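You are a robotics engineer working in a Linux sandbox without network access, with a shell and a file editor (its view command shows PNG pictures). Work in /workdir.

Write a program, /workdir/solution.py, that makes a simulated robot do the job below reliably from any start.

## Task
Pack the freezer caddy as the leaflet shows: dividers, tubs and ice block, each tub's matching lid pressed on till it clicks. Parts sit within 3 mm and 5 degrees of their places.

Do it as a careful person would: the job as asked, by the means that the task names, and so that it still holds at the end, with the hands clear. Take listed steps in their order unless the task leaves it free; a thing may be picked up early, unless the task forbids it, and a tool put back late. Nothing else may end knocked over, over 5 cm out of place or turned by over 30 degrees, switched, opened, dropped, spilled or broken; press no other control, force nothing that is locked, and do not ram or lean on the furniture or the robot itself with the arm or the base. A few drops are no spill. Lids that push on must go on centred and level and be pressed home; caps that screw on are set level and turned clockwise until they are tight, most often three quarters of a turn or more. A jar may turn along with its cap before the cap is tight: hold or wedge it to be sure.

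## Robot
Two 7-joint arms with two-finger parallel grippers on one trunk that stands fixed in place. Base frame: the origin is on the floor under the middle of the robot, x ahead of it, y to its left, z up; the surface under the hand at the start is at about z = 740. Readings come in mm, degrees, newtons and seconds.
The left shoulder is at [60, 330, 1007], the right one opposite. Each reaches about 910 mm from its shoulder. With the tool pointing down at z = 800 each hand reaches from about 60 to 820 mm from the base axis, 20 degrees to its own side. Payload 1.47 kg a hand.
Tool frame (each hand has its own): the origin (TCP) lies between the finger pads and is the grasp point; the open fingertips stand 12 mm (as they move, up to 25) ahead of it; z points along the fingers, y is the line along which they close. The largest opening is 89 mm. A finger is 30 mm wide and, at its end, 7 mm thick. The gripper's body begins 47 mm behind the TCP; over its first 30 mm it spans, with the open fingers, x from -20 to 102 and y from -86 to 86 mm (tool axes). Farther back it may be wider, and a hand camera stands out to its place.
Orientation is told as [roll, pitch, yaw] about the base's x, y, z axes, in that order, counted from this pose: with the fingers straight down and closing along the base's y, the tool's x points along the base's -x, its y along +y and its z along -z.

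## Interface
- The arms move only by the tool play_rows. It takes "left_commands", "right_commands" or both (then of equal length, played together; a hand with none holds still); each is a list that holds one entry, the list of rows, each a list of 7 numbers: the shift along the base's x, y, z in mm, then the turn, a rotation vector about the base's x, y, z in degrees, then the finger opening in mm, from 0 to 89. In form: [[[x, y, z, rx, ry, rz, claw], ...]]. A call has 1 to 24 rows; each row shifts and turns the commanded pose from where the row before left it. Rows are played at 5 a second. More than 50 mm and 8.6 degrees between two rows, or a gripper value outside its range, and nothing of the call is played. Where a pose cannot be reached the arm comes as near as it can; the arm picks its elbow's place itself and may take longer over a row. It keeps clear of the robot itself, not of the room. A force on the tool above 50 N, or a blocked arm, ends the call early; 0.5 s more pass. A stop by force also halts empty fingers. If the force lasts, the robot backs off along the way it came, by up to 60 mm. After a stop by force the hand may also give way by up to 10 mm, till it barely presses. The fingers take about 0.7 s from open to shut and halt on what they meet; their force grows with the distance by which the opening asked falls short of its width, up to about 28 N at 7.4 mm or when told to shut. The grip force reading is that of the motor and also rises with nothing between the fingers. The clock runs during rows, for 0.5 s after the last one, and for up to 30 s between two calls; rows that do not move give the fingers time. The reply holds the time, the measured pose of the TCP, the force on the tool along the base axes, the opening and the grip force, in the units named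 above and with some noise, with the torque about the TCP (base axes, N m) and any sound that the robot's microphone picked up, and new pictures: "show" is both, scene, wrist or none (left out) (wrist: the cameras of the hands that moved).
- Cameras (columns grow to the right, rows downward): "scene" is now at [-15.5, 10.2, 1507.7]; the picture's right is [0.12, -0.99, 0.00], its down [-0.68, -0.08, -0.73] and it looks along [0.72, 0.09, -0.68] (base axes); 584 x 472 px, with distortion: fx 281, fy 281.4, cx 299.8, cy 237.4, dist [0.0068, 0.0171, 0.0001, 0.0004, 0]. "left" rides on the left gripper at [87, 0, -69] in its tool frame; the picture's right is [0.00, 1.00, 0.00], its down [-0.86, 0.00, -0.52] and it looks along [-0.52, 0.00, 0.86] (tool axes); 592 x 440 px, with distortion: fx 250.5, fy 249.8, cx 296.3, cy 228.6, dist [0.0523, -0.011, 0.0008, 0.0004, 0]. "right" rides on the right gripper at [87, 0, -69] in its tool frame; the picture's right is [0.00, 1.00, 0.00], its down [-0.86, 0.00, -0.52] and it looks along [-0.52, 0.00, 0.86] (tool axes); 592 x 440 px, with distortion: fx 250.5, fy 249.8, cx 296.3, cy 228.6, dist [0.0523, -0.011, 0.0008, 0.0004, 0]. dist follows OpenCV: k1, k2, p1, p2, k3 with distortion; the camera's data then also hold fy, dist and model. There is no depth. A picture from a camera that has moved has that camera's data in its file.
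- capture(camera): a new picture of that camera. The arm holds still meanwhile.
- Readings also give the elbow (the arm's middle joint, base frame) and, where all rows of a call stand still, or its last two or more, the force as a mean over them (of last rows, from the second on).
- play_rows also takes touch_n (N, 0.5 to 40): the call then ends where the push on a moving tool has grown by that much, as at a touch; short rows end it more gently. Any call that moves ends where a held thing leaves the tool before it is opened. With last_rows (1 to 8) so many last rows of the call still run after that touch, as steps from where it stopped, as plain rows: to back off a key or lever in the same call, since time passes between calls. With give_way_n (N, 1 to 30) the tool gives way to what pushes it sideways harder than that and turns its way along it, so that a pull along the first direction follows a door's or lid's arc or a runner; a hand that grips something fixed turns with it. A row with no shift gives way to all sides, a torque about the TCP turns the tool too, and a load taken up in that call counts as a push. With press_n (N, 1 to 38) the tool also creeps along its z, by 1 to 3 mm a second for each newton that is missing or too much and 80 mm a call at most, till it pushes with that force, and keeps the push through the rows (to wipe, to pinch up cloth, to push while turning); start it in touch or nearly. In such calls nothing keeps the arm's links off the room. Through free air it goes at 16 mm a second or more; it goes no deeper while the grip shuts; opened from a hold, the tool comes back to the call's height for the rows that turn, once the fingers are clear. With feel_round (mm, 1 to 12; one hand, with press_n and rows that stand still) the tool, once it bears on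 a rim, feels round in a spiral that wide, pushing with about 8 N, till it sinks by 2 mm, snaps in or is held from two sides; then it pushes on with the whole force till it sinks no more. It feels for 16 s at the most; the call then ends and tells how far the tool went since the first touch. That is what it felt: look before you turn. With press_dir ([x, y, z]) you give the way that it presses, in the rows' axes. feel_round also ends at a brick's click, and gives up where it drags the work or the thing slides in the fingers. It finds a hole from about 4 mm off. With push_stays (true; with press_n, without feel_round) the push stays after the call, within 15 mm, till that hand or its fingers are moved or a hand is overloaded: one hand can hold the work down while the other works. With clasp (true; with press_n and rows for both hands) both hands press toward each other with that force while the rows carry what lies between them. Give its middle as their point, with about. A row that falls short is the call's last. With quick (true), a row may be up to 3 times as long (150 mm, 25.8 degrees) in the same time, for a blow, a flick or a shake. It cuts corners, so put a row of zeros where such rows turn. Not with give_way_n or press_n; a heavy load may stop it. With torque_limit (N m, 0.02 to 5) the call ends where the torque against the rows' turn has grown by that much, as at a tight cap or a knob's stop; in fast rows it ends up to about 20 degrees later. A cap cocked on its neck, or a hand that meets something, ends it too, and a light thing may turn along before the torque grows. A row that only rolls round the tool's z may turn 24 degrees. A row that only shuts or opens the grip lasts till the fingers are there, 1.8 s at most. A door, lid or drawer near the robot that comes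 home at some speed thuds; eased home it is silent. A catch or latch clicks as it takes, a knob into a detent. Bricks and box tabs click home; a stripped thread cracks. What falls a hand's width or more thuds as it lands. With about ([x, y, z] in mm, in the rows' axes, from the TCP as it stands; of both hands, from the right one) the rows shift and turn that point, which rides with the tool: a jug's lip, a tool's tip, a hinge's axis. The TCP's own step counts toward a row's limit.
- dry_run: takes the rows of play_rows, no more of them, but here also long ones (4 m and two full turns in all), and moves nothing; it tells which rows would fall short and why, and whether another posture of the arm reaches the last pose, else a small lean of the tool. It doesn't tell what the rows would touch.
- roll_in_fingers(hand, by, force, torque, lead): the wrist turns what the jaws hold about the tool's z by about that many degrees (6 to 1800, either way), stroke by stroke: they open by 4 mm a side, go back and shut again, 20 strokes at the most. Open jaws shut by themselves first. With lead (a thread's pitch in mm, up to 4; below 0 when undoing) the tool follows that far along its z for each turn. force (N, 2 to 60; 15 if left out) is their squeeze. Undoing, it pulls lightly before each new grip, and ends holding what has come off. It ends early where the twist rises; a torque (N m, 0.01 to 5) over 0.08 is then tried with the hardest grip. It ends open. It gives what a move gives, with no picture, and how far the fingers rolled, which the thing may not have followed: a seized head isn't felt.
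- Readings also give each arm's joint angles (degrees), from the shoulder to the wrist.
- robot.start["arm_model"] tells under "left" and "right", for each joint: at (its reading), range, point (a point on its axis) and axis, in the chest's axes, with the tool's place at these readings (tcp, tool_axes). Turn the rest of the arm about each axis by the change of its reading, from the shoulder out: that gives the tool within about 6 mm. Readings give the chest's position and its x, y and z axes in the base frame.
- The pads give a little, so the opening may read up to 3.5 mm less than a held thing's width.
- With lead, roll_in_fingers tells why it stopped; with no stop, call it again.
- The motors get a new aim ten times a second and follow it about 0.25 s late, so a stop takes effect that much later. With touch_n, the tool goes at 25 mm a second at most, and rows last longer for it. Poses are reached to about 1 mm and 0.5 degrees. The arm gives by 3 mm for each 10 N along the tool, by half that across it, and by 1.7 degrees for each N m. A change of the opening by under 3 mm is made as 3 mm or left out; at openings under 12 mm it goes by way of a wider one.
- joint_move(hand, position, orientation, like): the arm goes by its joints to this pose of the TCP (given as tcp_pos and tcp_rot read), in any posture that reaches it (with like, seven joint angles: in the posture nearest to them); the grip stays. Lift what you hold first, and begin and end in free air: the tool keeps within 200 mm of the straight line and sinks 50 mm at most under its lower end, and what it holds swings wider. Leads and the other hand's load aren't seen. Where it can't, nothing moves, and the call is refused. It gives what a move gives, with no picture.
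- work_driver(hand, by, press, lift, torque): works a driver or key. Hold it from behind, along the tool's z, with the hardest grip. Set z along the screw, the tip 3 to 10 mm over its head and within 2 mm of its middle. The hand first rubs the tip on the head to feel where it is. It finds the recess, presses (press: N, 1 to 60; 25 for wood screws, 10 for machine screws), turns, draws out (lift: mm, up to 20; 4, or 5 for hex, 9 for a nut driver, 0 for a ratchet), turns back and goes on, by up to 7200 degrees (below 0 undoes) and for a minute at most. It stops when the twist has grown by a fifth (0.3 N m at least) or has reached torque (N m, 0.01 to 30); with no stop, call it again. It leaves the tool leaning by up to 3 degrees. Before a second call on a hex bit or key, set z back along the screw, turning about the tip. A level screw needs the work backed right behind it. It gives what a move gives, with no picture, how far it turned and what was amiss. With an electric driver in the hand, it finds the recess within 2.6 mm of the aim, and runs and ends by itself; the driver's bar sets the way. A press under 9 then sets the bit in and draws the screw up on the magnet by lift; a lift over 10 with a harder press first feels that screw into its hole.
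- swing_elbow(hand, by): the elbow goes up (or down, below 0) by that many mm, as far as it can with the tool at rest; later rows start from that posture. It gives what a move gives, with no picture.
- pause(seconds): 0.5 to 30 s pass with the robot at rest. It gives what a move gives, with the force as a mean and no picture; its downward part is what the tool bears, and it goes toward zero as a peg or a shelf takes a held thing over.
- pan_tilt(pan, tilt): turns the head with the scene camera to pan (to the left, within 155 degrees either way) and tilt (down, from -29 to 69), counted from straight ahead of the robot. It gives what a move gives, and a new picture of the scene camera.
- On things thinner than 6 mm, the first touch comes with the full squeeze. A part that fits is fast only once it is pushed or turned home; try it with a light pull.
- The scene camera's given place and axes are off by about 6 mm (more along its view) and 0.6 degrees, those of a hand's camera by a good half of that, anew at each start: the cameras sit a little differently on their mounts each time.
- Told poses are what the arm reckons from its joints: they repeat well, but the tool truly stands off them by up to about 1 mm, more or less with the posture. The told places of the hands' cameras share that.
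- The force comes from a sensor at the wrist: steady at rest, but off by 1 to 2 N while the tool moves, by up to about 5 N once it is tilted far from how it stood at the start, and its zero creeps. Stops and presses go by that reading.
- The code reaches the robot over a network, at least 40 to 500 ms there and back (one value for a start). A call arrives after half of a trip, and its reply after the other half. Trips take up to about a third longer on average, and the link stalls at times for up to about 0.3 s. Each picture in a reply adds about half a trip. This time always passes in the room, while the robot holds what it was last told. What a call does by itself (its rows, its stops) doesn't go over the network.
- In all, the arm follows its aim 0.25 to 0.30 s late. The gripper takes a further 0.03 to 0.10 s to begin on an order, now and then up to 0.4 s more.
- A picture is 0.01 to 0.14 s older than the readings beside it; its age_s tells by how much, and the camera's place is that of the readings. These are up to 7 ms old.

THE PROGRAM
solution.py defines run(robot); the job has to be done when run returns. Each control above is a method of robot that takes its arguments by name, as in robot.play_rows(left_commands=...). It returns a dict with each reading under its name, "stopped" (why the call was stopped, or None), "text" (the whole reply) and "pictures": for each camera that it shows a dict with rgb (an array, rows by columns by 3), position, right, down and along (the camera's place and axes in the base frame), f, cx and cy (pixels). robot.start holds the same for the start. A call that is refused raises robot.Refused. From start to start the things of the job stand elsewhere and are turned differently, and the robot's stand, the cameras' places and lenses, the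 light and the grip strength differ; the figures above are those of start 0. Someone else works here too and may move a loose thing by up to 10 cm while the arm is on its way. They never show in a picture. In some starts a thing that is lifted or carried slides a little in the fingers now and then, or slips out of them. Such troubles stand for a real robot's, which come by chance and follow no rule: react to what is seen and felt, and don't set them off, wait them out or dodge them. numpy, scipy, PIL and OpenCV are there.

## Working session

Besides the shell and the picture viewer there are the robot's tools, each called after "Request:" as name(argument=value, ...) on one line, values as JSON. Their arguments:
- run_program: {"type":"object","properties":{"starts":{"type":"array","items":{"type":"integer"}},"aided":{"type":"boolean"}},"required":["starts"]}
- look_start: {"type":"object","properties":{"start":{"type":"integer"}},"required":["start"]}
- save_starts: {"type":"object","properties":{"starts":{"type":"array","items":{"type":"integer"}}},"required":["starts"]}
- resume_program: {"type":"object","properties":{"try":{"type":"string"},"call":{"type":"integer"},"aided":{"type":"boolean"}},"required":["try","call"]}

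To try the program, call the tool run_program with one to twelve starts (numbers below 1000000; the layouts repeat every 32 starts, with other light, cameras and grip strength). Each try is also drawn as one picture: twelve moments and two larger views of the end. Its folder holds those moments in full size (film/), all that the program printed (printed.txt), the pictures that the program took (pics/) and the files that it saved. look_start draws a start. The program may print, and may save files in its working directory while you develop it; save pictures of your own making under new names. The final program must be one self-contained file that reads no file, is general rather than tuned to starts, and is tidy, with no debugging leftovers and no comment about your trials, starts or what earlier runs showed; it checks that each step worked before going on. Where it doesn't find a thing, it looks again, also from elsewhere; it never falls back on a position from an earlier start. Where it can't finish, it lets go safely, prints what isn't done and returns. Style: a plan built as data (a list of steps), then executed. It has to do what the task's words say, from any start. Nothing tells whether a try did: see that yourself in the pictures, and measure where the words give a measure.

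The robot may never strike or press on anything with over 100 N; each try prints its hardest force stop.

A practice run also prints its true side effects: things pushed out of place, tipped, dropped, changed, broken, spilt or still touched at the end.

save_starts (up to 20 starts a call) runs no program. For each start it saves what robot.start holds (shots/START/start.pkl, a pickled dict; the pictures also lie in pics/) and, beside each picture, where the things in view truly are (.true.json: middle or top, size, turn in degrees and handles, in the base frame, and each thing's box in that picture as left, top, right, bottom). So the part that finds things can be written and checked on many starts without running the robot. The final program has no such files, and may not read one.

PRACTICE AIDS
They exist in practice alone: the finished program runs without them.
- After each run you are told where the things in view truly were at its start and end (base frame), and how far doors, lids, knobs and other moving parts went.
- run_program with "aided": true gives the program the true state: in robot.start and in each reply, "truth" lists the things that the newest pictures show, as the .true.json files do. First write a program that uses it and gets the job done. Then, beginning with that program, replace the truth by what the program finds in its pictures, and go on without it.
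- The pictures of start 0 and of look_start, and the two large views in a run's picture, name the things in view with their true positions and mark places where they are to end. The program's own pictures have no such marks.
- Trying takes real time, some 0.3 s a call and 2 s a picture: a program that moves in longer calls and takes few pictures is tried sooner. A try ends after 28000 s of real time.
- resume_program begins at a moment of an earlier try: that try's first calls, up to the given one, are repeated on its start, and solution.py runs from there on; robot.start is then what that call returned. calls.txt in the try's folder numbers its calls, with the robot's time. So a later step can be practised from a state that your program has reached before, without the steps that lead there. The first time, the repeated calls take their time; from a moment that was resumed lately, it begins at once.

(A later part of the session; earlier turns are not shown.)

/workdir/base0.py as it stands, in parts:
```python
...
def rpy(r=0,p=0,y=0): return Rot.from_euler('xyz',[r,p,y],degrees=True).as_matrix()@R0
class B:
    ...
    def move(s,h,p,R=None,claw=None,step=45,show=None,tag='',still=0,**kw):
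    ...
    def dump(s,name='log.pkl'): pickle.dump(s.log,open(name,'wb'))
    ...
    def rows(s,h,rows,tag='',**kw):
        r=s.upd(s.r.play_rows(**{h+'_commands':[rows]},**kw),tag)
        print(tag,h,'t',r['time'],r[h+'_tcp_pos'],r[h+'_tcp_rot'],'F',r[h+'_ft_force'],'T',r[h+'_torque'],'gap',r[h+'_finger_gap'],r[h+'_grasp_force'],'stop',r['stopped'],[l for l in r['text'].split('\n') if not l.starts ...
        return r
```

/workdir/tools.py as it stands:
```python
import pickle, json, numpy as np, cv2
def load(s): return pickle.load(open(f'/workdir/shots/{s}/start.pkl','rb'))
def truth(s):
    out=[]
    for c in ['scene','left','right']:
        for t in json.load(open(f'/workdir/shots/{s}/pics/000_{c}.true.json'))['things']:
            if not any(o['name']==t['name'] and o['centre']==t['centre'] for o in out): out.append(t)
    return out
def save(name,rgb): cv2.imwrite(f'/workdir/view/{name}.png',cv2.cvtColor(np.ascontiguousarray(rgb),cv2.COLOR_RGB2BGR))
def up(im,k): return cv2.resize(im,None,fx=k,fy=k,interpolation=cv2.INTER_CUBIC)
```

```bash
cd /workdir
cat > vis0.py <<'E'
import numpy as np, cv2
from scipy.spatial.transform import Rotation as Rot
from scipy.optimize import least_squares
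class View:
    """A picture with its camera; fix = (shift, turn) of the camera in its own axes."""
    def __init__(s,pic,fix=None):
        s.pic=pic; s.rgb=pic['rgb']; s.h,s.w=s.rgb.shape[:2]
        s.K=np.array([[pic['f'],0,pic['cx']],[0,pic.get('fy',pic['f']),pic['cy']],[0,0,1.]]); s.dist=np.array(pic['dist'],float)
        u,_,vt=np.linalg.svd(np.c_[pic['right'],pic['down'],pic['along']]); R=u@vt
        fix=np.zeros(6) if fix is None else fix
        s.p=np.array(pic['position'])+R@fix[:3]; s.R=R@Rot.from_rotvec(fix[3:6],degrees=True).as_matrix()
    def project(s,P):
        q=(np.asarray(P,float)-s.p)@s.R; z=np.maximum(q[...,2],1e-3); x=np.clip(q[...,0]/z,-1.8,1.8); y=np.clip(q[...,1]/z,-1.8,1.8)
        k1,k2,p1,p2,k3=s.dist; r=x*x+y*y; g=1+r*(k1+r*(k2+r*k3))
        xd=x*g+2*p1*x*y+p2*(r+2*x*x); yd=y*g+p1*(r+2*y*y)+2*p2*x*y
        return np.stack([s.K[0,0]*xd+s.K[0,2],s.K[1,1]*yd+s.K[1,2]],-1)
    def normal(s,uv):
        n=cv2.undistortPointsIter(np.asarray(uv,float).reshape(-1,1,2),s.K,s.dist,None,None,(3,20,1e-8)).reshape(-1,2)
        return np.c_[n,np.ones(len(n))]
    def rays(s,uv): return s.normal(uv)@s.R.T
    def plane(s,uv,z):
        d=s.rays(uv); return s.p+d*((z-s.p[2])/d[:,2])[:,None]
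    def sample(s,img,P):
        uv=s.project(P).astype(np.float32); return cv2.remap(img,uv[...,0],uv[...,1],cv2.INTER_LINEAR,borderValue=0)
    def ortho(s,img,x0,x1,y0,y1,z,res):
        X,Y=np.meshgrid(np.arange(x1,x0,-res),np.arange(y1,y0,-res),indexing='ij')
        return s.sample(img,np.stack([X,Y,np.full(X.shape,float(z))],-1))
E
cat > cal0.py <<'E'
from vis0 import *
from tools import *
import sys,time,itertools
def free_mask(shape):
    m=np.full(shape,255,np.uint8); m[:4]=m[-4:]=0; m[:,:4]=m[:,-4:]=0
    cv2.fillPoly(m,[np.int32([[0,385],[90,335],[150,255],[200,255],[225,320],[205,390],[385,390],[370,320],[390,255],[440,255],[505,335],[592,385],[592,440],[0,440]])],0)
    return m
def matches(views,z=740,res=1.2,half=16):
    c=np.mean([v.plane([[v.w/2,v.h/2]],z)[0] for v in views],0)
    x0,x1,y0,y1=c[0]-260,c[0]+260,c[1]-300,c[1]+300
    O=[];M=[]
    for v in views:
        g=np.log(v.rgb.astype(np.float32).mean(2)+8)
        m=v.ortho(free_mask(g.shape),x0,x1,y0,y1,z,res)>250
        o=v.ortho(g,x0,x1,y0,y1,z,res)
        o=cv2.GaussianBlur(o,(0,0),1.2)-cv2.GaussianBlur(o,(0,0),6)
        O.append(o); M.append(cv2.erode(m.astype(np.uint8),np.ones((2*half+25,)*2,np.uint8),borderValue=0)>0)
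    out=[];S=10
    for a,b in itertools.combinations(range(len(views)),2):
        pa=[];pb=[]
        for i in range(half+S,O[a].shape[0]-half-S,24):
            for j in range(half+S,O[a].shape[1]-half-S,24):
                if not(M[a][i,j] and M[b][i,j]): continue
                t=O[a][i-half:i+half+1,j-half:j+half+1]
                if t.std()<0.008: continue
                r=cv2.matchTemplate(O[b][i-half-S:i+half+S+1,j-half-S:j+half+S+1],t,cv2.TM_CCOEFF_NORMED)
                _,mx,_,(v,u)=cv2.minMaxLoc(r)
                if mx<0.8 or min(u,v)<1 or max(u,v)>2*S-1: continue
                w=r[u-1:u+2,v-1:v+2]
                H=np.array([[w[0,1]-2*w[1,1]+w[2,1],(w[0,0]+w[2,2]-w[0,2]-w[2,0])/4],[0,w[1,0]-2*w[1,1]+w[1,2]]]);H[1,0]=H[0,1]
                if np.linalg.eigvalsh(H)[1]>-0.03: continue
                d=-np.linalg.solve(H,[(w[2,1]-w[0,1])/2,(w[1,2]-w[1,0])/2])
                pa.append([x1-i*res,y1-j*res,z]); pb.append([x1-(i+u-S+d[0])*res,y1-(j+v-S+d[1])*res,z])
        if pa: out.append((a,b,views[a].normal(views[a].project(pa)),views[b].normal(views[b].project(pb))))
    return out
def calibrate(pics,freez=False,verbose=True):
    x=np.zeros(7)
    for it in range(2):
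        ms=matches([View(p,x[:6]) for p in pics])
        def res(x,split=False):
            V=[View(p,x[:6]) for p in pics]; z=740+x[6]; o=[]
            def hit(v,n):
                d=n@v.R.T; return (v.p+d*((z-v.p[2])/d[:,2])[:,None])[:,:2]
            for a,b,na,nb in ms: o.append(hit(V[a],na)-hit(V[b],nb))
            if split: return o
            return np.r_[np.concatenate(o).ravel(),x[6]*(0.01 if freez else 1000)]
        x=least_squares(res,x,loss='cauchy',f_scale=1.5 if it==0 else 0.5).x
    if verbose:
        o=res(x,True); print(np.round(x,2),sum(map(len,o)),'med',np.median(np.abs(np.concatenate(o))))
        if verbose>1:
            for (a,b,_,_),r in zip(ms,o): print('  ',a,b,len(r),np.round(np.median(r,0),2),np.round(np.median(np.abs(r-np.median(r,0))),2))
    return x
if __name__=='__main__':
  for run in sys.argv[1:]:
    log=pickle.load(open(f'runs/{run}/log.pkl','rb'))
    for h in('left','right'):
        pics=[r['pictures'][h] for t,r in log if t=='cal']
        t=time.time(); calibrate(pics,verbose=2 if h=='left' and run==sys.argv[1] else 1); print(time.time()-t)
        calibrate(pics,True); calibrate(pics[:4]);calibrate(pics[4:])
E
python3 cal0.py 004_start0 004_start1
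```

```text
[-1.22  1.39 -9.19 -0.1   0.01  0.06 -0.  ] 307 med 0.17753970095759541
   0 1 18 [ 0.02 -0.13] 0.06
   0 2 15 [-0.17 -0.  ] 0.05
   0 3 25 [ 0.15 -0.04] 0.08
   0 4 8 [-0.12  0.39] 0.07
   0 5 14 [-0.11 -0.39] 0.04
   0 6 11 [ 0.31 -0.05] 0.06
   0 7 10 [ 0.11 -0.09] 0.09
   1 2 18 [-0.19  0.09] 0.06
   1 3 25 [0.12 0.03] 0.08
   1 4 8 [-0.1  0.6] 0.08
   1 5 14 [-0.17 -0.31] 0.06
   1 6 11 [ 0.22 -0.11] 0.1
   1 7 9 [0.1  0.06] 0.08
   2 3 21 [ 0.28 -0.07] 0.13
   2 4 2 [-0.    0.48] 0.06
   2 5 15 [ 0.03 -0.36] 0.09
   2 6 11 [ 0.37 -0.21] 0.09
   2 7 1 [ 0.18 -0.02] 0.0
   3 4 8 [-0.31  0.49] 0.03
   3 5 16 [-0.29 -0.29] 0.05
   3 6 13 [ 0.08 -0.03] 0.1
   3 7 10 [-0.09 -0.05] 0.09
   4 5 4 [-0.02 -0.74] 0.06
   4 6 1 [ 0.33 -0.39] 0.0
   4 7 10 [ 0.22 -0.59] 0.08
   5 6 4 [0.35 0.34] 0.05
   5 7 3 [0.13 0.29] 0.02
   6 7 2 [-0.23 -0.12] 0.04
2.3572449684143066
[-0.87  0.89 -8.22 -0.1  -0.07  0.12 -0.97] 306 med 0.13645644495719012
[-9.44 -2.66 16.46 -0.08  3.11 -5.11  0.  ] 94 med 0.14776841280743724
[-50.36   2.62  -8.18  -0.06  -0.24   0.12  -0.  ] 26 med 0.18664166219184608
[-5.28 -0.41  0.24  0.31  0.29 -0.31 -0.  ] 355 med 0.18305263153371953
1.5198302268981934
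[-5.26 -0.72  0.72  0.32  0.29 -0.34 -0.63] 350 med 0.14843499254493508
[-6.86 -6.54 37.21  0.42  1.27 -1.95  0.  ] 105 med 0.1251217413217489
[ 5.82  0.47  0.7   0.36  0.3  -0.38 -0.  ] 24 med 0.1199999133096128
[ 0.17  0.77 -5.26  0.34  0.34  0.14 -0.  ] 309 med 0.21179956555735657
1.7925047874450684
[ 0.41  0.51 -4.5   0.37  0.27  0.21 -0.73] 303 med 0.14540912927968463
[-6.18 -8.1  44.6   0.36  2.84 -3.56 -0.  ] 42 med 0.12577280145350755
[-5.958e+01  1.910e+00 -4.320e+00  4.200e-01  4.000e-02  3.600e-01
 -0.000e+00] 42 med 0.0968207104575356
[ 0.06  2.43 -0.78 -0.42 -0.31  0.2  -0.  ] 334 med 0.19661975799208165
1.681457281112671
[-0.01  1.98 -0.06 -0.43 -0.28  0.16 -0.85] 332 med 0.18741454030171312
[ 12.08   5.21 -10.3   -0.39  -4.35   6.79   0.  ] 166 med 0.17982543769759474
[53.39  3.31  0.43 -0.53 -0.23  0.2  -0.  ] 22 med 0.09804666073947033
```

```bash
cd /workdir; cat base0.py > solution.py; cat >> solution.py <<'E'
def run(robot):
    b=B(robot)
    def look(h,cam,yaw,tag,tilt=31.1):
        R=rpy(0,tilt,yaw); b.move(h,np.array(cam)-R@[87,0,-69],R,show='wrist',tag=tag,still=2)
    b.move('right',[400,-300,1000],rpy(),tag='away')
    b.move('left',[500,200,950],rpy(0,0,90),tag='x')
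    look('left',[584,62,1000],90,'caddytop')
    look('left',[586,-70,870],90,'ribend')
    look('left',[520,62,870],90,'ribside')
    b.move('left',[600,200,950],rpy(0,0,90),tag='x')
    look('left',[579,366,900],90,'tubtop')
    look('left',[566,277,900],90,'icetop')
    R=rpy(0,-25,90)
    b.move('left',[600,200,950],rpy(0,0,90),tag='x')
    R=rpy(0,-20,96); b.move('left',[704,150,860],R,show='wrist',tag='x',still=2)
    b.move('left',[600,200,950],rpy(0,0,90),tag='x')
    b.move('left',[450,300,950],rpy(0,0,90),tag='x')
    b.move('left',[450,300,950],rpy(0,0,10),tag='x')
    b.move('left',[540,366,850],rpy(0,-25,10),show='wrist',tag='tubside',still=2)
    b.move('left',[400,400,1000],rpy(0,0,20),tag='x')
    b.move('right',[500,-200,950],rpy(0,0,-90),tag='x')
    look('right',[560,-260,850],-90,'lidtop')
    b.move('right',[600,-200,950],rpy(0,0,-90),tag='x')
    b.move('right',[700,-100,870],rpy(0,-35,-84),show='wrist',tag='x',still=2)
    R=rpy(0,-35,-84); b.move('right',[724,-60,830],R,show='wrist',tag='rack',still=2)
    R=rpy(0,-30,-84); b.move('right',[735,60,815],R,show='wrist',tag='rack2',still=2)
    b.move('right',[600,-100,900],R,tag='x',still=2)
    b.dump()
E
```

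```text
(no output)
```

Request:
run_program(starts=[0], aided=true)

```text
start 0: the program ran to its end; ended at 44 s after 22 calls; force stops 1, the hardest at 50 N; side effects: none; picture: runs/005_start0/film.png
truly, at the start (base frame, mm): freezer caddy middle [584.0, 62.0, 758.0], turned -89.0 degrees; long divider middle [785.0, 57.0, 762.0], turned -84.0 degrees; short divider middle [706.0, 127.0, 762.0], turned -84.0 degrees; short divider middle [721.0, -28.0, 762.0], turned -84.0 degrees; short divider middle [757.0, -25.0, 762.0], turned -84.0 degrees; frozen tomato tub middle [672.0, 365.0, 772.0], turned -90.0 degrees; frozen tomato tub middle [589.0, 456.0, 772.0], turned 0.0 degrees; frozen tomato tub middle [781.0, 257.0, 772.0], turned 4.0 degrees; frozen broth tub middle [579.0, 366.0, 772.0], turned -90.0 degrees; frozen spinach tub middle [671.0, 274.0, 772.0], turned -90.0 degrees; frozen spinach tub middle [768.0, 374.0, 772.0], turned 65.0 degrees; frozen broth tub middle [702.0, 469.0, 772.0], turned -119.0 degrees; ice block middle [566.0, 277.0, 776.0], turned -16.0 degrees; tub lid middle [741.0, -348.0, 750.0], turned -60.0 degrees; tub lid middle [734.0, -178.0, 750.0], turned 27.0 degrees; tub lid middle [745.0, -261.0, 750.0], turned -91.0 degrees
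truly, at the end (base frame, mm): freezer caddy middle [531.0, 110.0, 758.0], turned -104.0 degrees; long divider middle [785.0, 57.0, 762.0], turned -84.0 degrees; short divider middle [706.0, 127.0, 762.0], turned -84.0 degrees; short divider middle [721.0, -28.0, 762.0], turned -84.0 degrees; short divider middle [757.0, -25.0, 762.0], turned -84.0 degrees; frozen tomato tub middle [679.0, 382.0, 772.0], turned -95.0 degrees; frozen tomato tub middle [603.0, 478.0, 772.0], turned -4.0 degrees; frozen tomato tub middle [780.0, 266.0, 772.0], turned 0.0 degrees; frozen broth tub middle [587.0, 389.0, 772.0], turned -94.0 degrees; frozen spinach tub middle [672.0, 292.0, 772.0], turned -95.0 degrees; frozen spinach tub middle [776.0, 384.0, 772.0], turned 61.0 degrees; frozen broth tub middle [718.0, 484.0, 772.0], turned -123.0 degrees; ice block middle [567.0, 301.0, 776.0], turned -21.0 degrees; tub lid middle [743.0, -350.0, 750.0], turned -59.0 degrees; tub lid middle [734.0, -180.0, 750.0], turned 27.0 degrees; tub lid middle [746.0, -263.0, 750.0], turned -91.0 degrees
 gap 88.9 0.2 stop None J [37.4, 63.6, -39.2, 45.6, 15.7, 85.1, -71.5]
x left t 22.3 at [600.  199.6 950.2] [0.0, 0.0, 90.0] err [ 0.  -0.4  0.2] [0. 0. 0.] F [0.2, -0.4, 0.3] gap 88.9 0.0 stop None J [51.5, 22.7, -44.8, 97.4, 17.2, 67.0, -88.0]
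x left t 24.1 at [449.8 299.9 949.4] [-0.1, 0.0, 90.0] err [-0.2 -0.1 -0.6] [-0.  -0.1  0. ] F [0.4, -0.7, 0.2] gap 88.9 0.2 stop None J [55.2, -20.8, -46.8, 134.0, -17.2, 61.6, -71.4]
x left t 27.7 at [449.6 301.1 950.8] [0.1, -0.1, 9.9] err [-0.4  1.1  0.8] [ 0.1 -0.1 -0.1] F [0.2, -0.4, 0.4] gap 88.9 0.0 stop None J [70.4, -29.4, -59.0, 133.1, -27.6, 65.8, -143.0]
tubside left t 29.6 at [540.  365.1 851.1] [0.2, -25.1, 10.0] err [ 0.  -0.9  1.1] [ 0.2 -0.1  0.1] F [0.3, -0.1, 0.6] gap 88.9 0.0 stop None J [102.2, -10.5, -111.3, 142.7, -49.6, 12.3, -134.7]
x left t 31.7 at [400.3 400.1 999.5] [-0.1, -0.1, 19.9] err [ 0.3  0.1 -0.5] [-0.1 -0.1 -0.1] F [0.0, -0.3, -0.2] gap 88.9 0.1 stop None J [48.8, -41.0, -47.6, 134.1, -29.7, 77.8, -144.2]
x right t 34.8 at [ 499.8 -200.6  950.1] [-0.1, 0.2, -89.9] err [-0.2 -0.6  0.1] [0.2 0.1 0.1] F [-0.4, -0.5, 0.0] gap 88.9 0.0 stop None J [68.8, -1.7, -52.1, 121.1, -1.3, 60.0, -72.7]
lidtop right t 36.8 at [ 553.6 -289.4  766.9] [-0.9, 27.9, -90.5] err [-6.4  9.5 20.9] [-3.2  0.8 -0.1] F [-1.0, -1.1, 2.0] gap 88.9 0.2 stop stopped in row 7 (right hand): the force on the tool passed its limit at 50 N (the readings are from after the stop); the commanded pose is now the measured one J [30.9, 33.9, -39.5, 116.5, 60.7, 59.3, -137.4]
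x right t 38.5 at [ 599.8 -200.2  950.4] [0.4, -0.1, -90.2] err [-0.2 -0.2  0.4] [-0.1 -0.4 -0.2] F [-0.3, -0.7, 0.2] gap 88.9 0.0 stop None J [59.7, 26.5, -55.6, 97.5, 23.2, 68.1, -91.7]
x right t 40.3 at [ 693.9 -105.5  873.3] [-0.2, -33.2, -84.1] err [-6.1 -5.5  3.3] [ 1.8  0.4 -0.2] F [-0.5, 0.9, -1.1] gap 88.9 0.1 stop None J [38.0, 76.2, -46.6, 21.0, 13.0, 98.6, -75.1]
rack right t 41.2 at [ 693.7 -105.5  873. ] [-0.2, -33.1, -84.0] err [-30.3 -45.5  43. ] [ 1.9  0.4 -0.1] F [-0.3, 0.7, -1.0] gap 88.9 0.1 stop None J [38.1, 76.3, -46.6, 21.0, 13.1, 98.6, -75.1]
rack2 right t 42.2 at [ 693.5 -104.4  872.9] [-0.1, -33.1, -84.0] err [ -41.5 -164.4   57.9] [-3.1 -0.2 -0.1] F [-0.2, 0.3, -0.6] gap 88.9 0.1 stop None J [38.2, 76.2, -46.6, 21.2, 13.1, 98.4, -75.0]
x right t 44.2 at [ 600.3 -100.2  899.7] [-0.1, -29.8, -84.3] err [ 0.3 -0.2 -0.3] [ 0.2  0.1 -0.3] F [-0.6, 0.3, -0.7] gap 88.9 0.0 stop None J [64.3, 46.1, -46.8, 78.7, 3.8, 76.8, -72.2]
```

```bash
cd /workdir; cut -c1-150 runs/005_start0/printed.txt | head -10; cat > t1.py <<'E'
from cal0 import *
log=pickle.load(open('runs/004_start0/log.pkl','rb'))
fix={h:calibrate([r['pictures'][h] for t,r in log if t=='cal']) for h in('left','right')}
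pickle.dump(fix,open('fix0.pkl','wb'))
log=pickle.load(open('runs/005_start0/log.pkl','rb'))
P={t:r['pictures'] for t,r in log}
ims=[up(P[t][h]['rgb'][::-1,::-1],1.5) for t,h in[('caddytop','left'),('ribend','left'),('tubtop','left'),('icetop','left'),('tubside','left'),('rack','right')]]
save('a',np.vstack([np.hstack(ims[i:i+2]) for i in(0,2,4)]))
E
python3 t1.py
```

```text
away right t 1.6 at [ 399.7 -300.2  999.6] [0.1, -0.2, -0.1] err [-0.3 -0.2 -0.4] [ 0.1 -0.2 -0.1] F [-0.2, 0.3, 0.1] gap 88.9 0.1 stop None J [68.1, 
x left t 4.7 at [500.2 200.9 949.4] [-0.1, 0.0, 90.2] err [ 0.2  0.9 -0.6] [ 0.  -0.1  0.2] F [0.3, -0.2, 0.1] gap 88.9 0.1 stop None J [55.0, -1.2, -
caddytop left t 6.6 at [584.7 100.4 896.3] [0.0, 31.0, 89.7] err [ 0.7 -0.5  0.3] [ 0.1 -0.  -0.3] F [0.2, -0.3, -0.2] gap 88.9 0.0 stop None J [42.7,
ribend left t 8.7 at [585.9 -31.3 765.7] [-0.3, 31.3, 89.9] err [-0.1 -0.2 -0.3] [-0.2 -0.3  0.1] F [-0.1, 0.0, 0.2] gap 88.9 0.1 stop None J [45.8, 4
ribside left t 10.6 at [519.2 101.  766.5] [0.5, 30.9, 90.4] err [-0.8  0.1  0.5] [0.2 0.4 0.1] F [-0.6, -1.6, 2.5] gap 88.9 0.5 stop None J [42.0, 27
x left t 12.4 at [600.8 200.  949.6] [-0.3, 0.1, 90.0] err [ 0.8  0.  -0.4] [-0.1 -0.3  0. ] F [-0.1, -0.6, -0.1] gap 88.9 0.1 stop None J [52.0, 22.8
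tubtop left t 14.7 at [579.  404.3 795.5] [0.0, 31.2, 89.5] err [ 0.  -0.6 -0.5] [-0.1  0.  -0.5] F [0.1, -0.6, 0.7] gap 88.9 0.0 stop None J [11.1, 3
icetop left t 16.2 at [565.5 316.3 796.6] [0.1, 31.0, 90.2] err [-0.5  0.4  0.6] [0.1 0.1 0.1] F [0.4, -0.6, 0.6] gap 88.9 0.2 stop None J [21.8, 30.9
x left t 18.1 at [600.5 199.2 949.5] [0.0, 0.2, 90.2] err [ 0.5 -0.8 -0.5] [-0.2 -0.   0.2] F [0.0, -0.4, 0.2] gap 88.9 0.0 stop None J [51.8, 23.1, -
x left t 19.9 at [704.7 150.3 860.1] [-0.2, -20.1, 95.9] err [0.7 0.3 0.1] [ 0.1 -0.2 -0.2] F [0.1, -0.2, 0.2] gap 88.9 0.2 stop None J [37.4, 63.6, -
[-1.22  1.39 -9.19 -0.1   0.01  0.06 -0.  ] 307 med 0.17753970095759541
[-5.28 -0.41  0.24  0.31  0.29 -0.31 -0.  ] 355 med 0.18305263153371953
```

View /workdir/view/a.png

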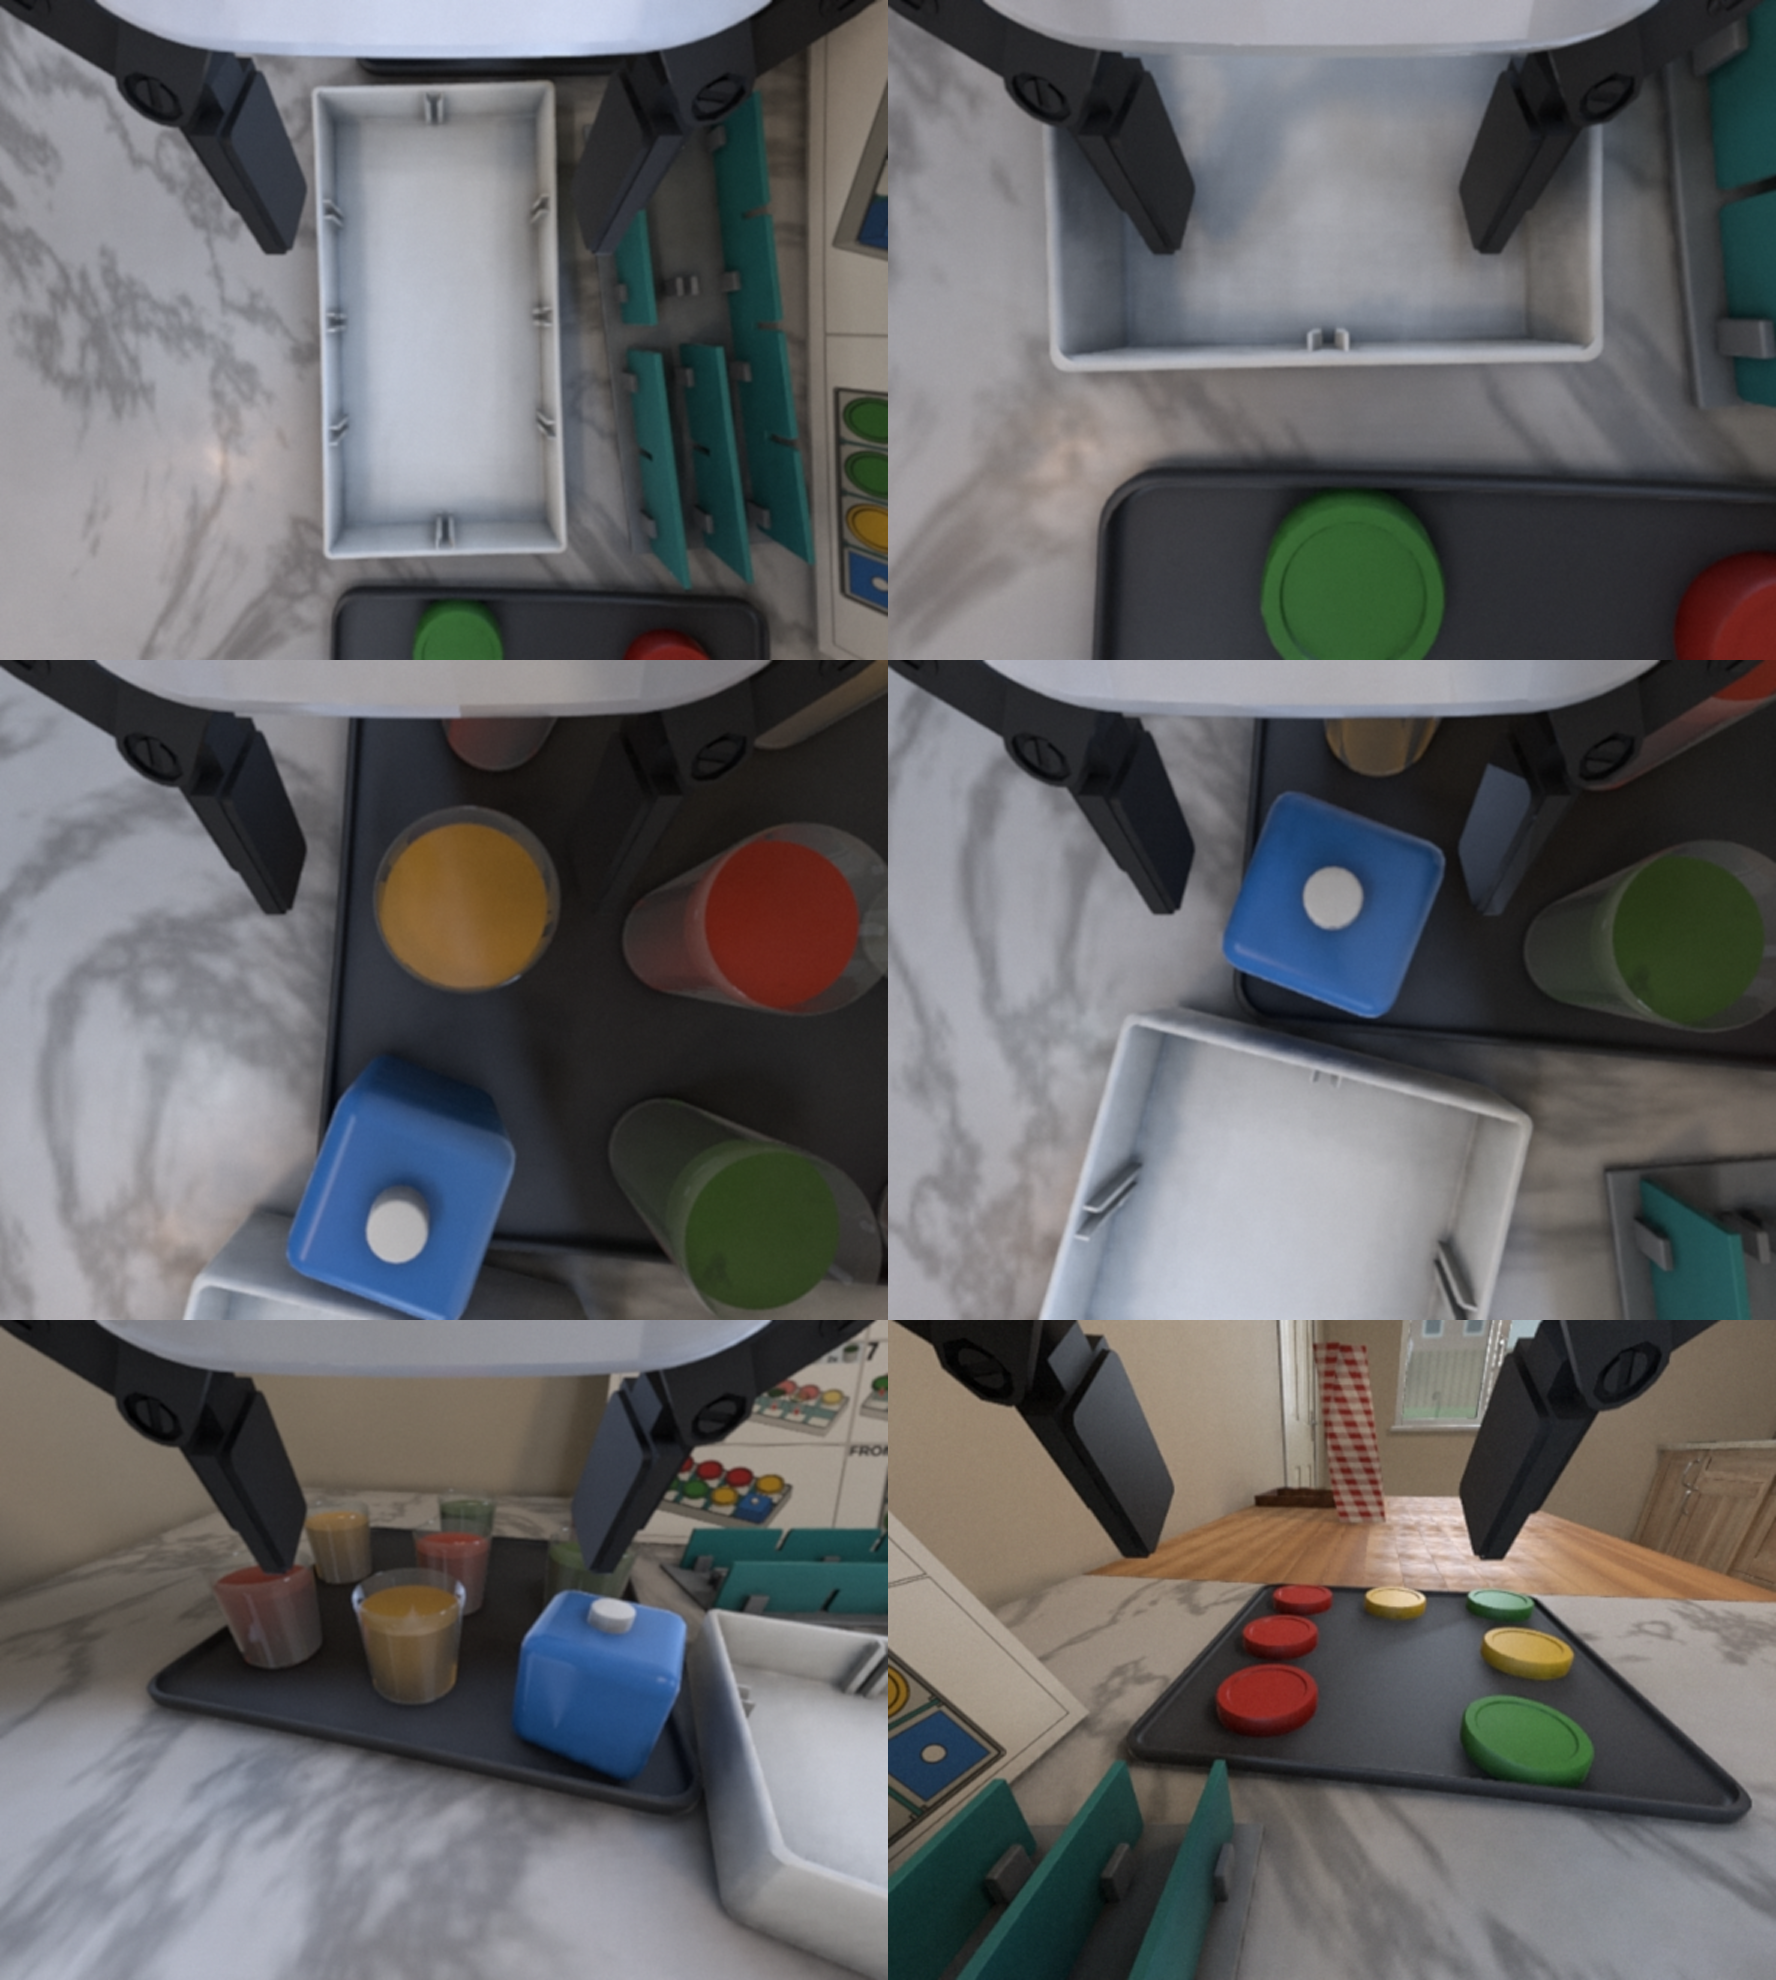

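```bash
cd /workdir; cat > t2.py <<'E'
from vis0 import *
from tools import *
fix=pickle.load(open('fix0.pkl','rb'))
P={t:r['pictures'] for t,r in pickle.load(open('runs/005_start0/log.pkl','rb'))}
P3={t:r['pictures'] for t,r in pickle.load(open('runs/003_start0/log.pkl','rb'))}
def frame_ortho(v,c,u,n,a0,a1,b0,b1,res,grid=5):
    A,B=np.meshgrid(np.arange(a0,a1,res),np.arange(b1,b0,-res))
    pts=np.array(c)+A[...,None]*u+B[...,None]*n
    uv=v.project(pts).astype(np.float32); im=cv2.remap(v.rgb,uv[...,0],uv[...,1],cv2.INTER_CUBIC)
    for a in np.arange(np.ceil(a0/grid)*grid,a1,grid):
        for b in np.arange(np.ceil(b0/grid)*grid,b1,grid):
            cv2.circle(im,(int(round((a-a0)/res)),int(round((b1-b)/res))),1 if (a%10 or b%10) else 2,(255,0,0),-1)
    cv2.putText(im,f'a {a0}..{a1} b {b0}..{b1}',(3,12),0,.45,(255,255,0))
    return im
if __name__=='__main__':
    a=np.radians(-89); u=np.array([np.cos(a),np.sin(a),0]); n=np.cross([0,0,1],u); Z=np.array([0,0,1.]); c=np.array([584,62,776.])
    v=View(P['ribend']['left'],fix['left'])
    i1=frame_ortho(v,c,u,n,120,160,-20,20,.08)
    i2=frame_ortho(v,c,u,n,120,160,-85,-45,.08)
    i3=frame_ortho(v,c,u,n,120,160,45,85,.08)
    v=View(P3['caddy2']['left'],fix['left'])
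    i4=frame_ortho(v,c+n*66-[0,0,36],u,Z,-20,20,0,40,.08)
    i5=frame_ortho(v,c-u*136-[0,0,36],n,Z,-20,20,0,40,.08)
    v=View(P['caddytop']['left'],fix['left'])
    i6=frame_ortho(v,[735,100,756],u,n,-20,20,-20,20,.08)
    save('a',np.vstack([np.hstack([i1,i2,i3]),np.hstack([i4,i5,i6])]))
    a=np.radians(-84); u=np.array([np.cos(a),np.sin(a),0]); n=np.cross([0,0,1],u)
    v=View(P3['leaf4']['left'],fix['left'])
    i1=frame_ortho(v,np.array([785,57,744])-2*n,u,Z,-150,150,-5,45,.2)
    i2=frame_ortho(v,np.array([721,-28,744])-2*n,u,Z,-150,150,-5,45,.2)
    i3=frame_ortho(v,np.array([785,57,756]),u,n,-150,150,-60,20,.2)
    save('b',np.vstack([i1,i2,i3]))
E
python3 t2.py
```

```text
(no output)
```

View /workdir/view/a.png

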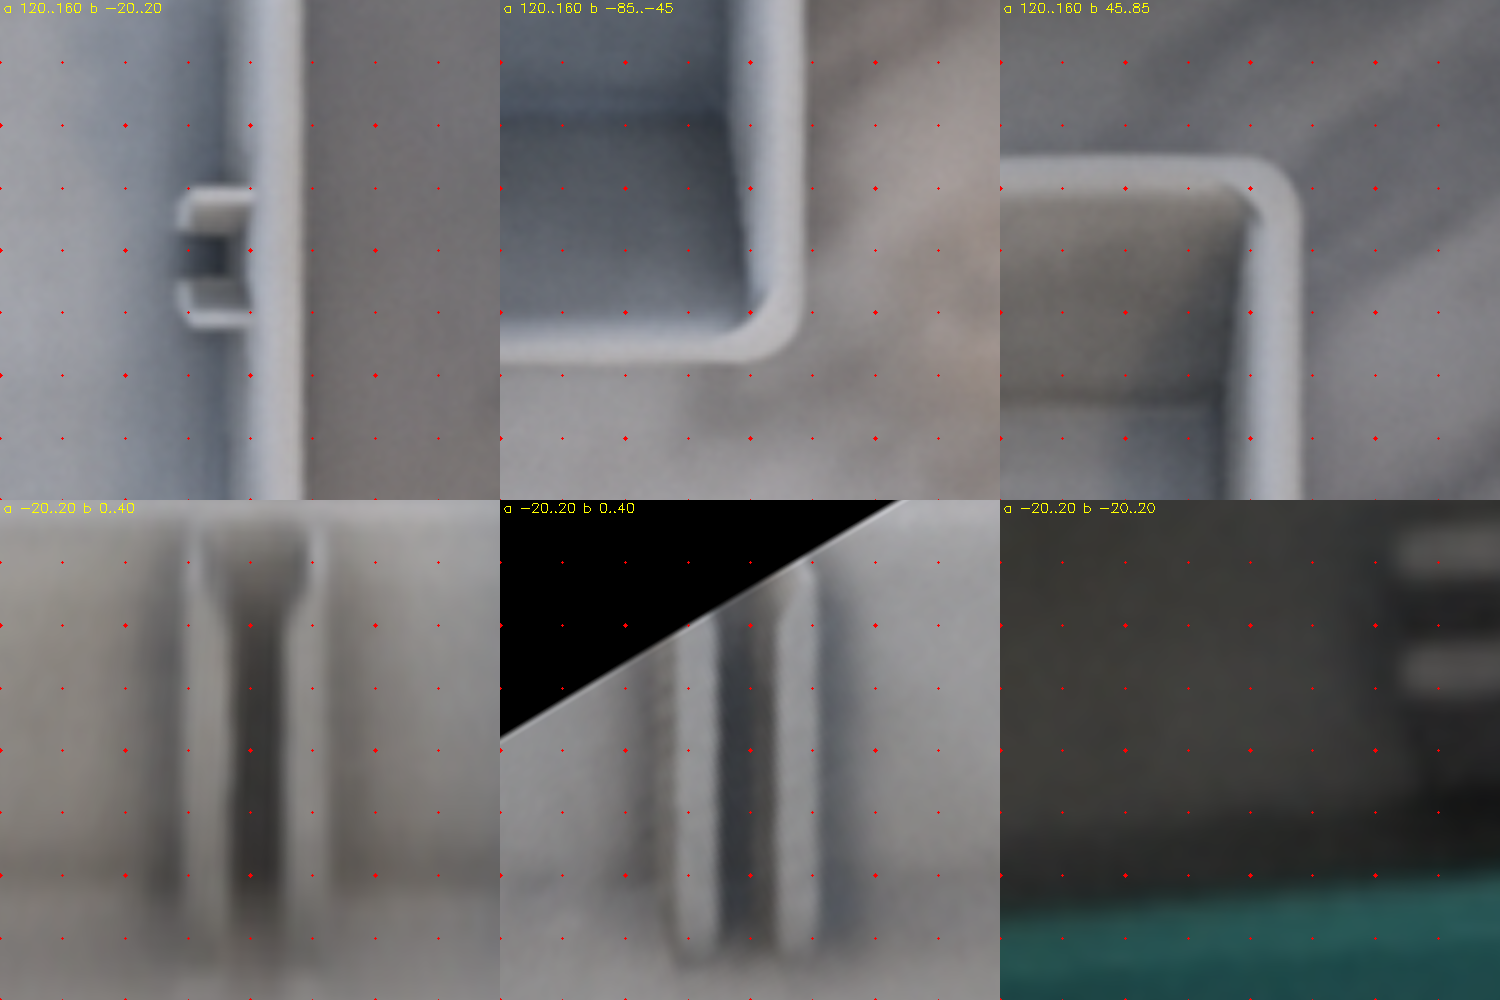

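View /workdir/view/b.png

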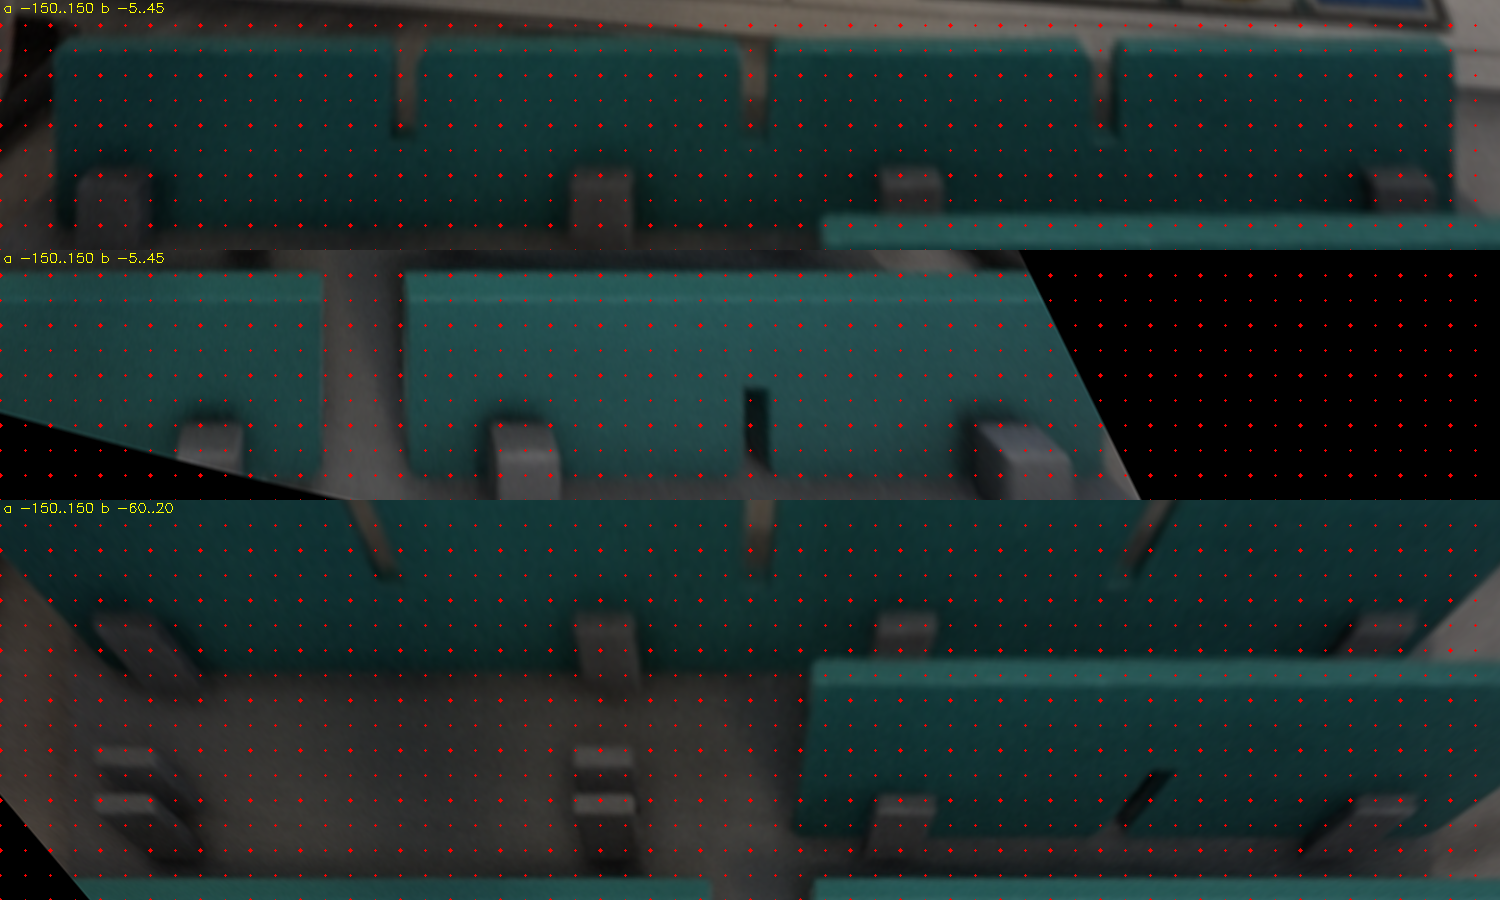

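```bash
cd /workdir
cat > t3.py <<'E'
from vis0 import *
from tools import *
from collections import defaultdict
S=defaultdict(list)
for s in range(32):
    d=load(s)
    for c in('scene','left','right'):
        v=View(d['pictures'][c]); im=v.rgb.astype(float)
        mx=im.max(2); sat=(mx-im.min(2))/(mx+1)
        m=(sat<0.3)&(mx>90)&(mx<245); wb=np.median(im[m]/im[m].mean(1,keepdims=True),0)
        S['wb'].append([*wb,0]) 
        w=np.clip(im/wb,0,400).astype(np.float32)
        hsv=cv2.cvtColor(w/255,cv2.COLOR_RGB2HSV)
        for t in json.load(open(f'shots/{s}/pics/000_{c}.true.json'))['things']:
            p=np.array(t['centre']); n=t['name']
            p[2]={'tub lid':756,'ice block':790}.get(n,790 if 'tub' in n else 770)
            if 'caddy' in n: continue
            u,r=np.round(v.project(p)).astype(int)
            if 3<u<v.w-3 and 3<r<v.h-3:
                pt=hsv[r-2:r+3,u-2:u+3].reshape(-1,3); pt=pt[np.argsort(pt[:,1])[-8]]
                if pt[1]>0.2 and pt[2]>0.12: S[n].append([(pt[0]+30)%360-30,pt[1],pt[2],0])
        if c=='scene':
            u,r=np.round(v.project([550,-750,740])).astype(int)
            if u<v.w and r<v.h: S['wood'].append([*hsv[r,u],0])
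for k,a in S.items():
    print(k,len(a)); print(np.round(np.percentile(np.array(a)[:,:3],[2,10,50,90,98],axis=0).T,2))
E
python3 t3.py
cat base0.py > solution.py; cat >> solution.py <<'E'
def run(robot):
    b=B(robot)
    b.move('left',[420,200,950],rpy(0,0,90),tag='x')
    b.move('right',[420,-200,950],rpy(0,0,-90),tag='x')
    b.move('right',[420,-120,900],rpy(0,0,0),tag='x')
    b.move('right',[420,-90,900],rpy(0,0,30),tag='x')
    b.move('left',[420,120,880],rpy(0,0,90),claw=58,tag='x')
    b.move('left',[480,60,880],rpy(0,0,180),claw=58,tag='x')
    b.move('right',[380,-160,900],rpy(0,0,0),tag='x')
    b.move('left',[500,0,900],rpy(0,0,180),claw=58,tag='x')
    b.move('right',[380,-120,900],rpy(0,-25,0),tag='x')
    b.move('right',[370,0,895],rpy(0,-40,0),tag='side',show='wrist',still=2)
    b.move('left',[500,0,900],rpy(0,0,180),claw=20,tag='x',still=3)
    b.move('right',[370,0,895],rpy(0,-40,0),tag='side2',show='wrist',still=2)
    b.move('left',[500,0,900],rpy(0,0,90),claw=58,tag='x',still=3)
    b.move('right',[370,0,895],rpy(0,-40,0),tag='side3',show='wrist',still=2)
    b.move('left',[500,300,950],rpy(0,0,90),claw=89,tag='x')
    b.move('right',[480,-200,900],rpy(0,0,-90),tag='x')
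    b.move('right',[560,-290,830],rpy(0,31,-90),tag='lidtop',show='wrist',still=2)
    b.move('right',[560,-200,830],rpy(0,0,-90),tag='x',claw=0)
    b.move('right',[620,-240,785],rpy(0,0,-90),tag='x',claw=0)
    b.rows('right',[[0,0,-1,0,0,0,0]]*24,'floor',touch_n=3)
    b.move('right',[620,-200,830],rpy(0,0,-90),tag='x',claw=0)
    b.move('right',[670,-135,790],rpy(0,0,-90),tag='x',claw=0)
    b.rows('right',[[0,0,-1,0,0,0,0]]*24,'rim',touch_n=3)
    b.move('right',[670,-135,850],rpy(0,0,-90),tag='x',claw=0)
    b.move('right',[584,0,850],rpy(0,0,-90),tag='x',claw=0)
    b.move('right',[584,0,785],rpy(0,0,-90),tag='x',claw=0)
    b.rows('right',[[0,0,-1,0,0,0,0]]*24,'caddyfloor',touch_n=3)
    b.move('right',[584,0,900],rpy(0,0,-90),tag='x',claw=0)
    b.dump()
E
```

```text
wb 96
[[0.93 0.99 1.04 1.09 1.11]
 [0.98 0.99 1.   1.01 1.02]
 [0.9  0.92 0.97 1.02 1.07]]
long divider 74
[[1.7461e+02 1.7921e+02 1.8564e+02 1.9546e+02 2.1547e+02]
 [2.2000e-01 2.4000e-01 5.5000e-01 6.9000e-01 7.1000e-01]
 [1.4000e-01 1.7000e-01 2.2000e-01 3.3000e-01 4.1000e-01]]
short divider 254
[[1.7754e+02 1.8046e+02 1.8463e+02 1.9022e+02 1.9347e+02]
 [3.6000e-01 5.5000e-01 6.2000e-01 7.4000e-01 7.7000e-01]
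 [1.5000e-01 1.8000e-01 2.8000e-01 3.6000e-01 4.5000e-01]]
frozen tomato tub 210
[[-6.47 -1.22  7.61  9.66 14.58]
 [ 0.26  0.48  0.73  0.79  0.81]
 [ 0.26  0.32  0.4   0.49  0.58]]
frozen broth tub 122
[[34.27 35.29 37.11 38.83 39.89]
 [ 0.42  0.47  0.65  0.71  0.74]
 [ 0.31  0.39  0.54  0.66  0.71]]
frozen spinach tub 122
[[8.0550e+01 8.4150e+01 9.3760e+01 1.4447e+02 2.1937e+02]
 [2.1000e-01 2.3000e-01 4.7000e-01 5.5000e-01 5.7000e-01]
 [1.6000e-01 1.8000e-01 2.3000e-01 3.2000e-01 3.6000e-01]]
ice block 71
[[212.72 213.76 214.94 216.7  218.92]
 [  0.26   0.45   0.66   0.71   0.73]
 [  0.37   0.44   0.54   0.7    0.76]]
tub lid 225
[[0.46 2.29 3.74 5.18 5.82]
 [0.55 0.74 0.78 0.82 0.84]
 [0.35 0.42 0.52 0.63 0.73]]
wood 29
[[26.61 27.92 29.58 32.07 32.89]
 [ 0.45  0.49  0.55  0.59  0.62]
 [ 0.46  0.5   0.56  0.7   0.82]]
```

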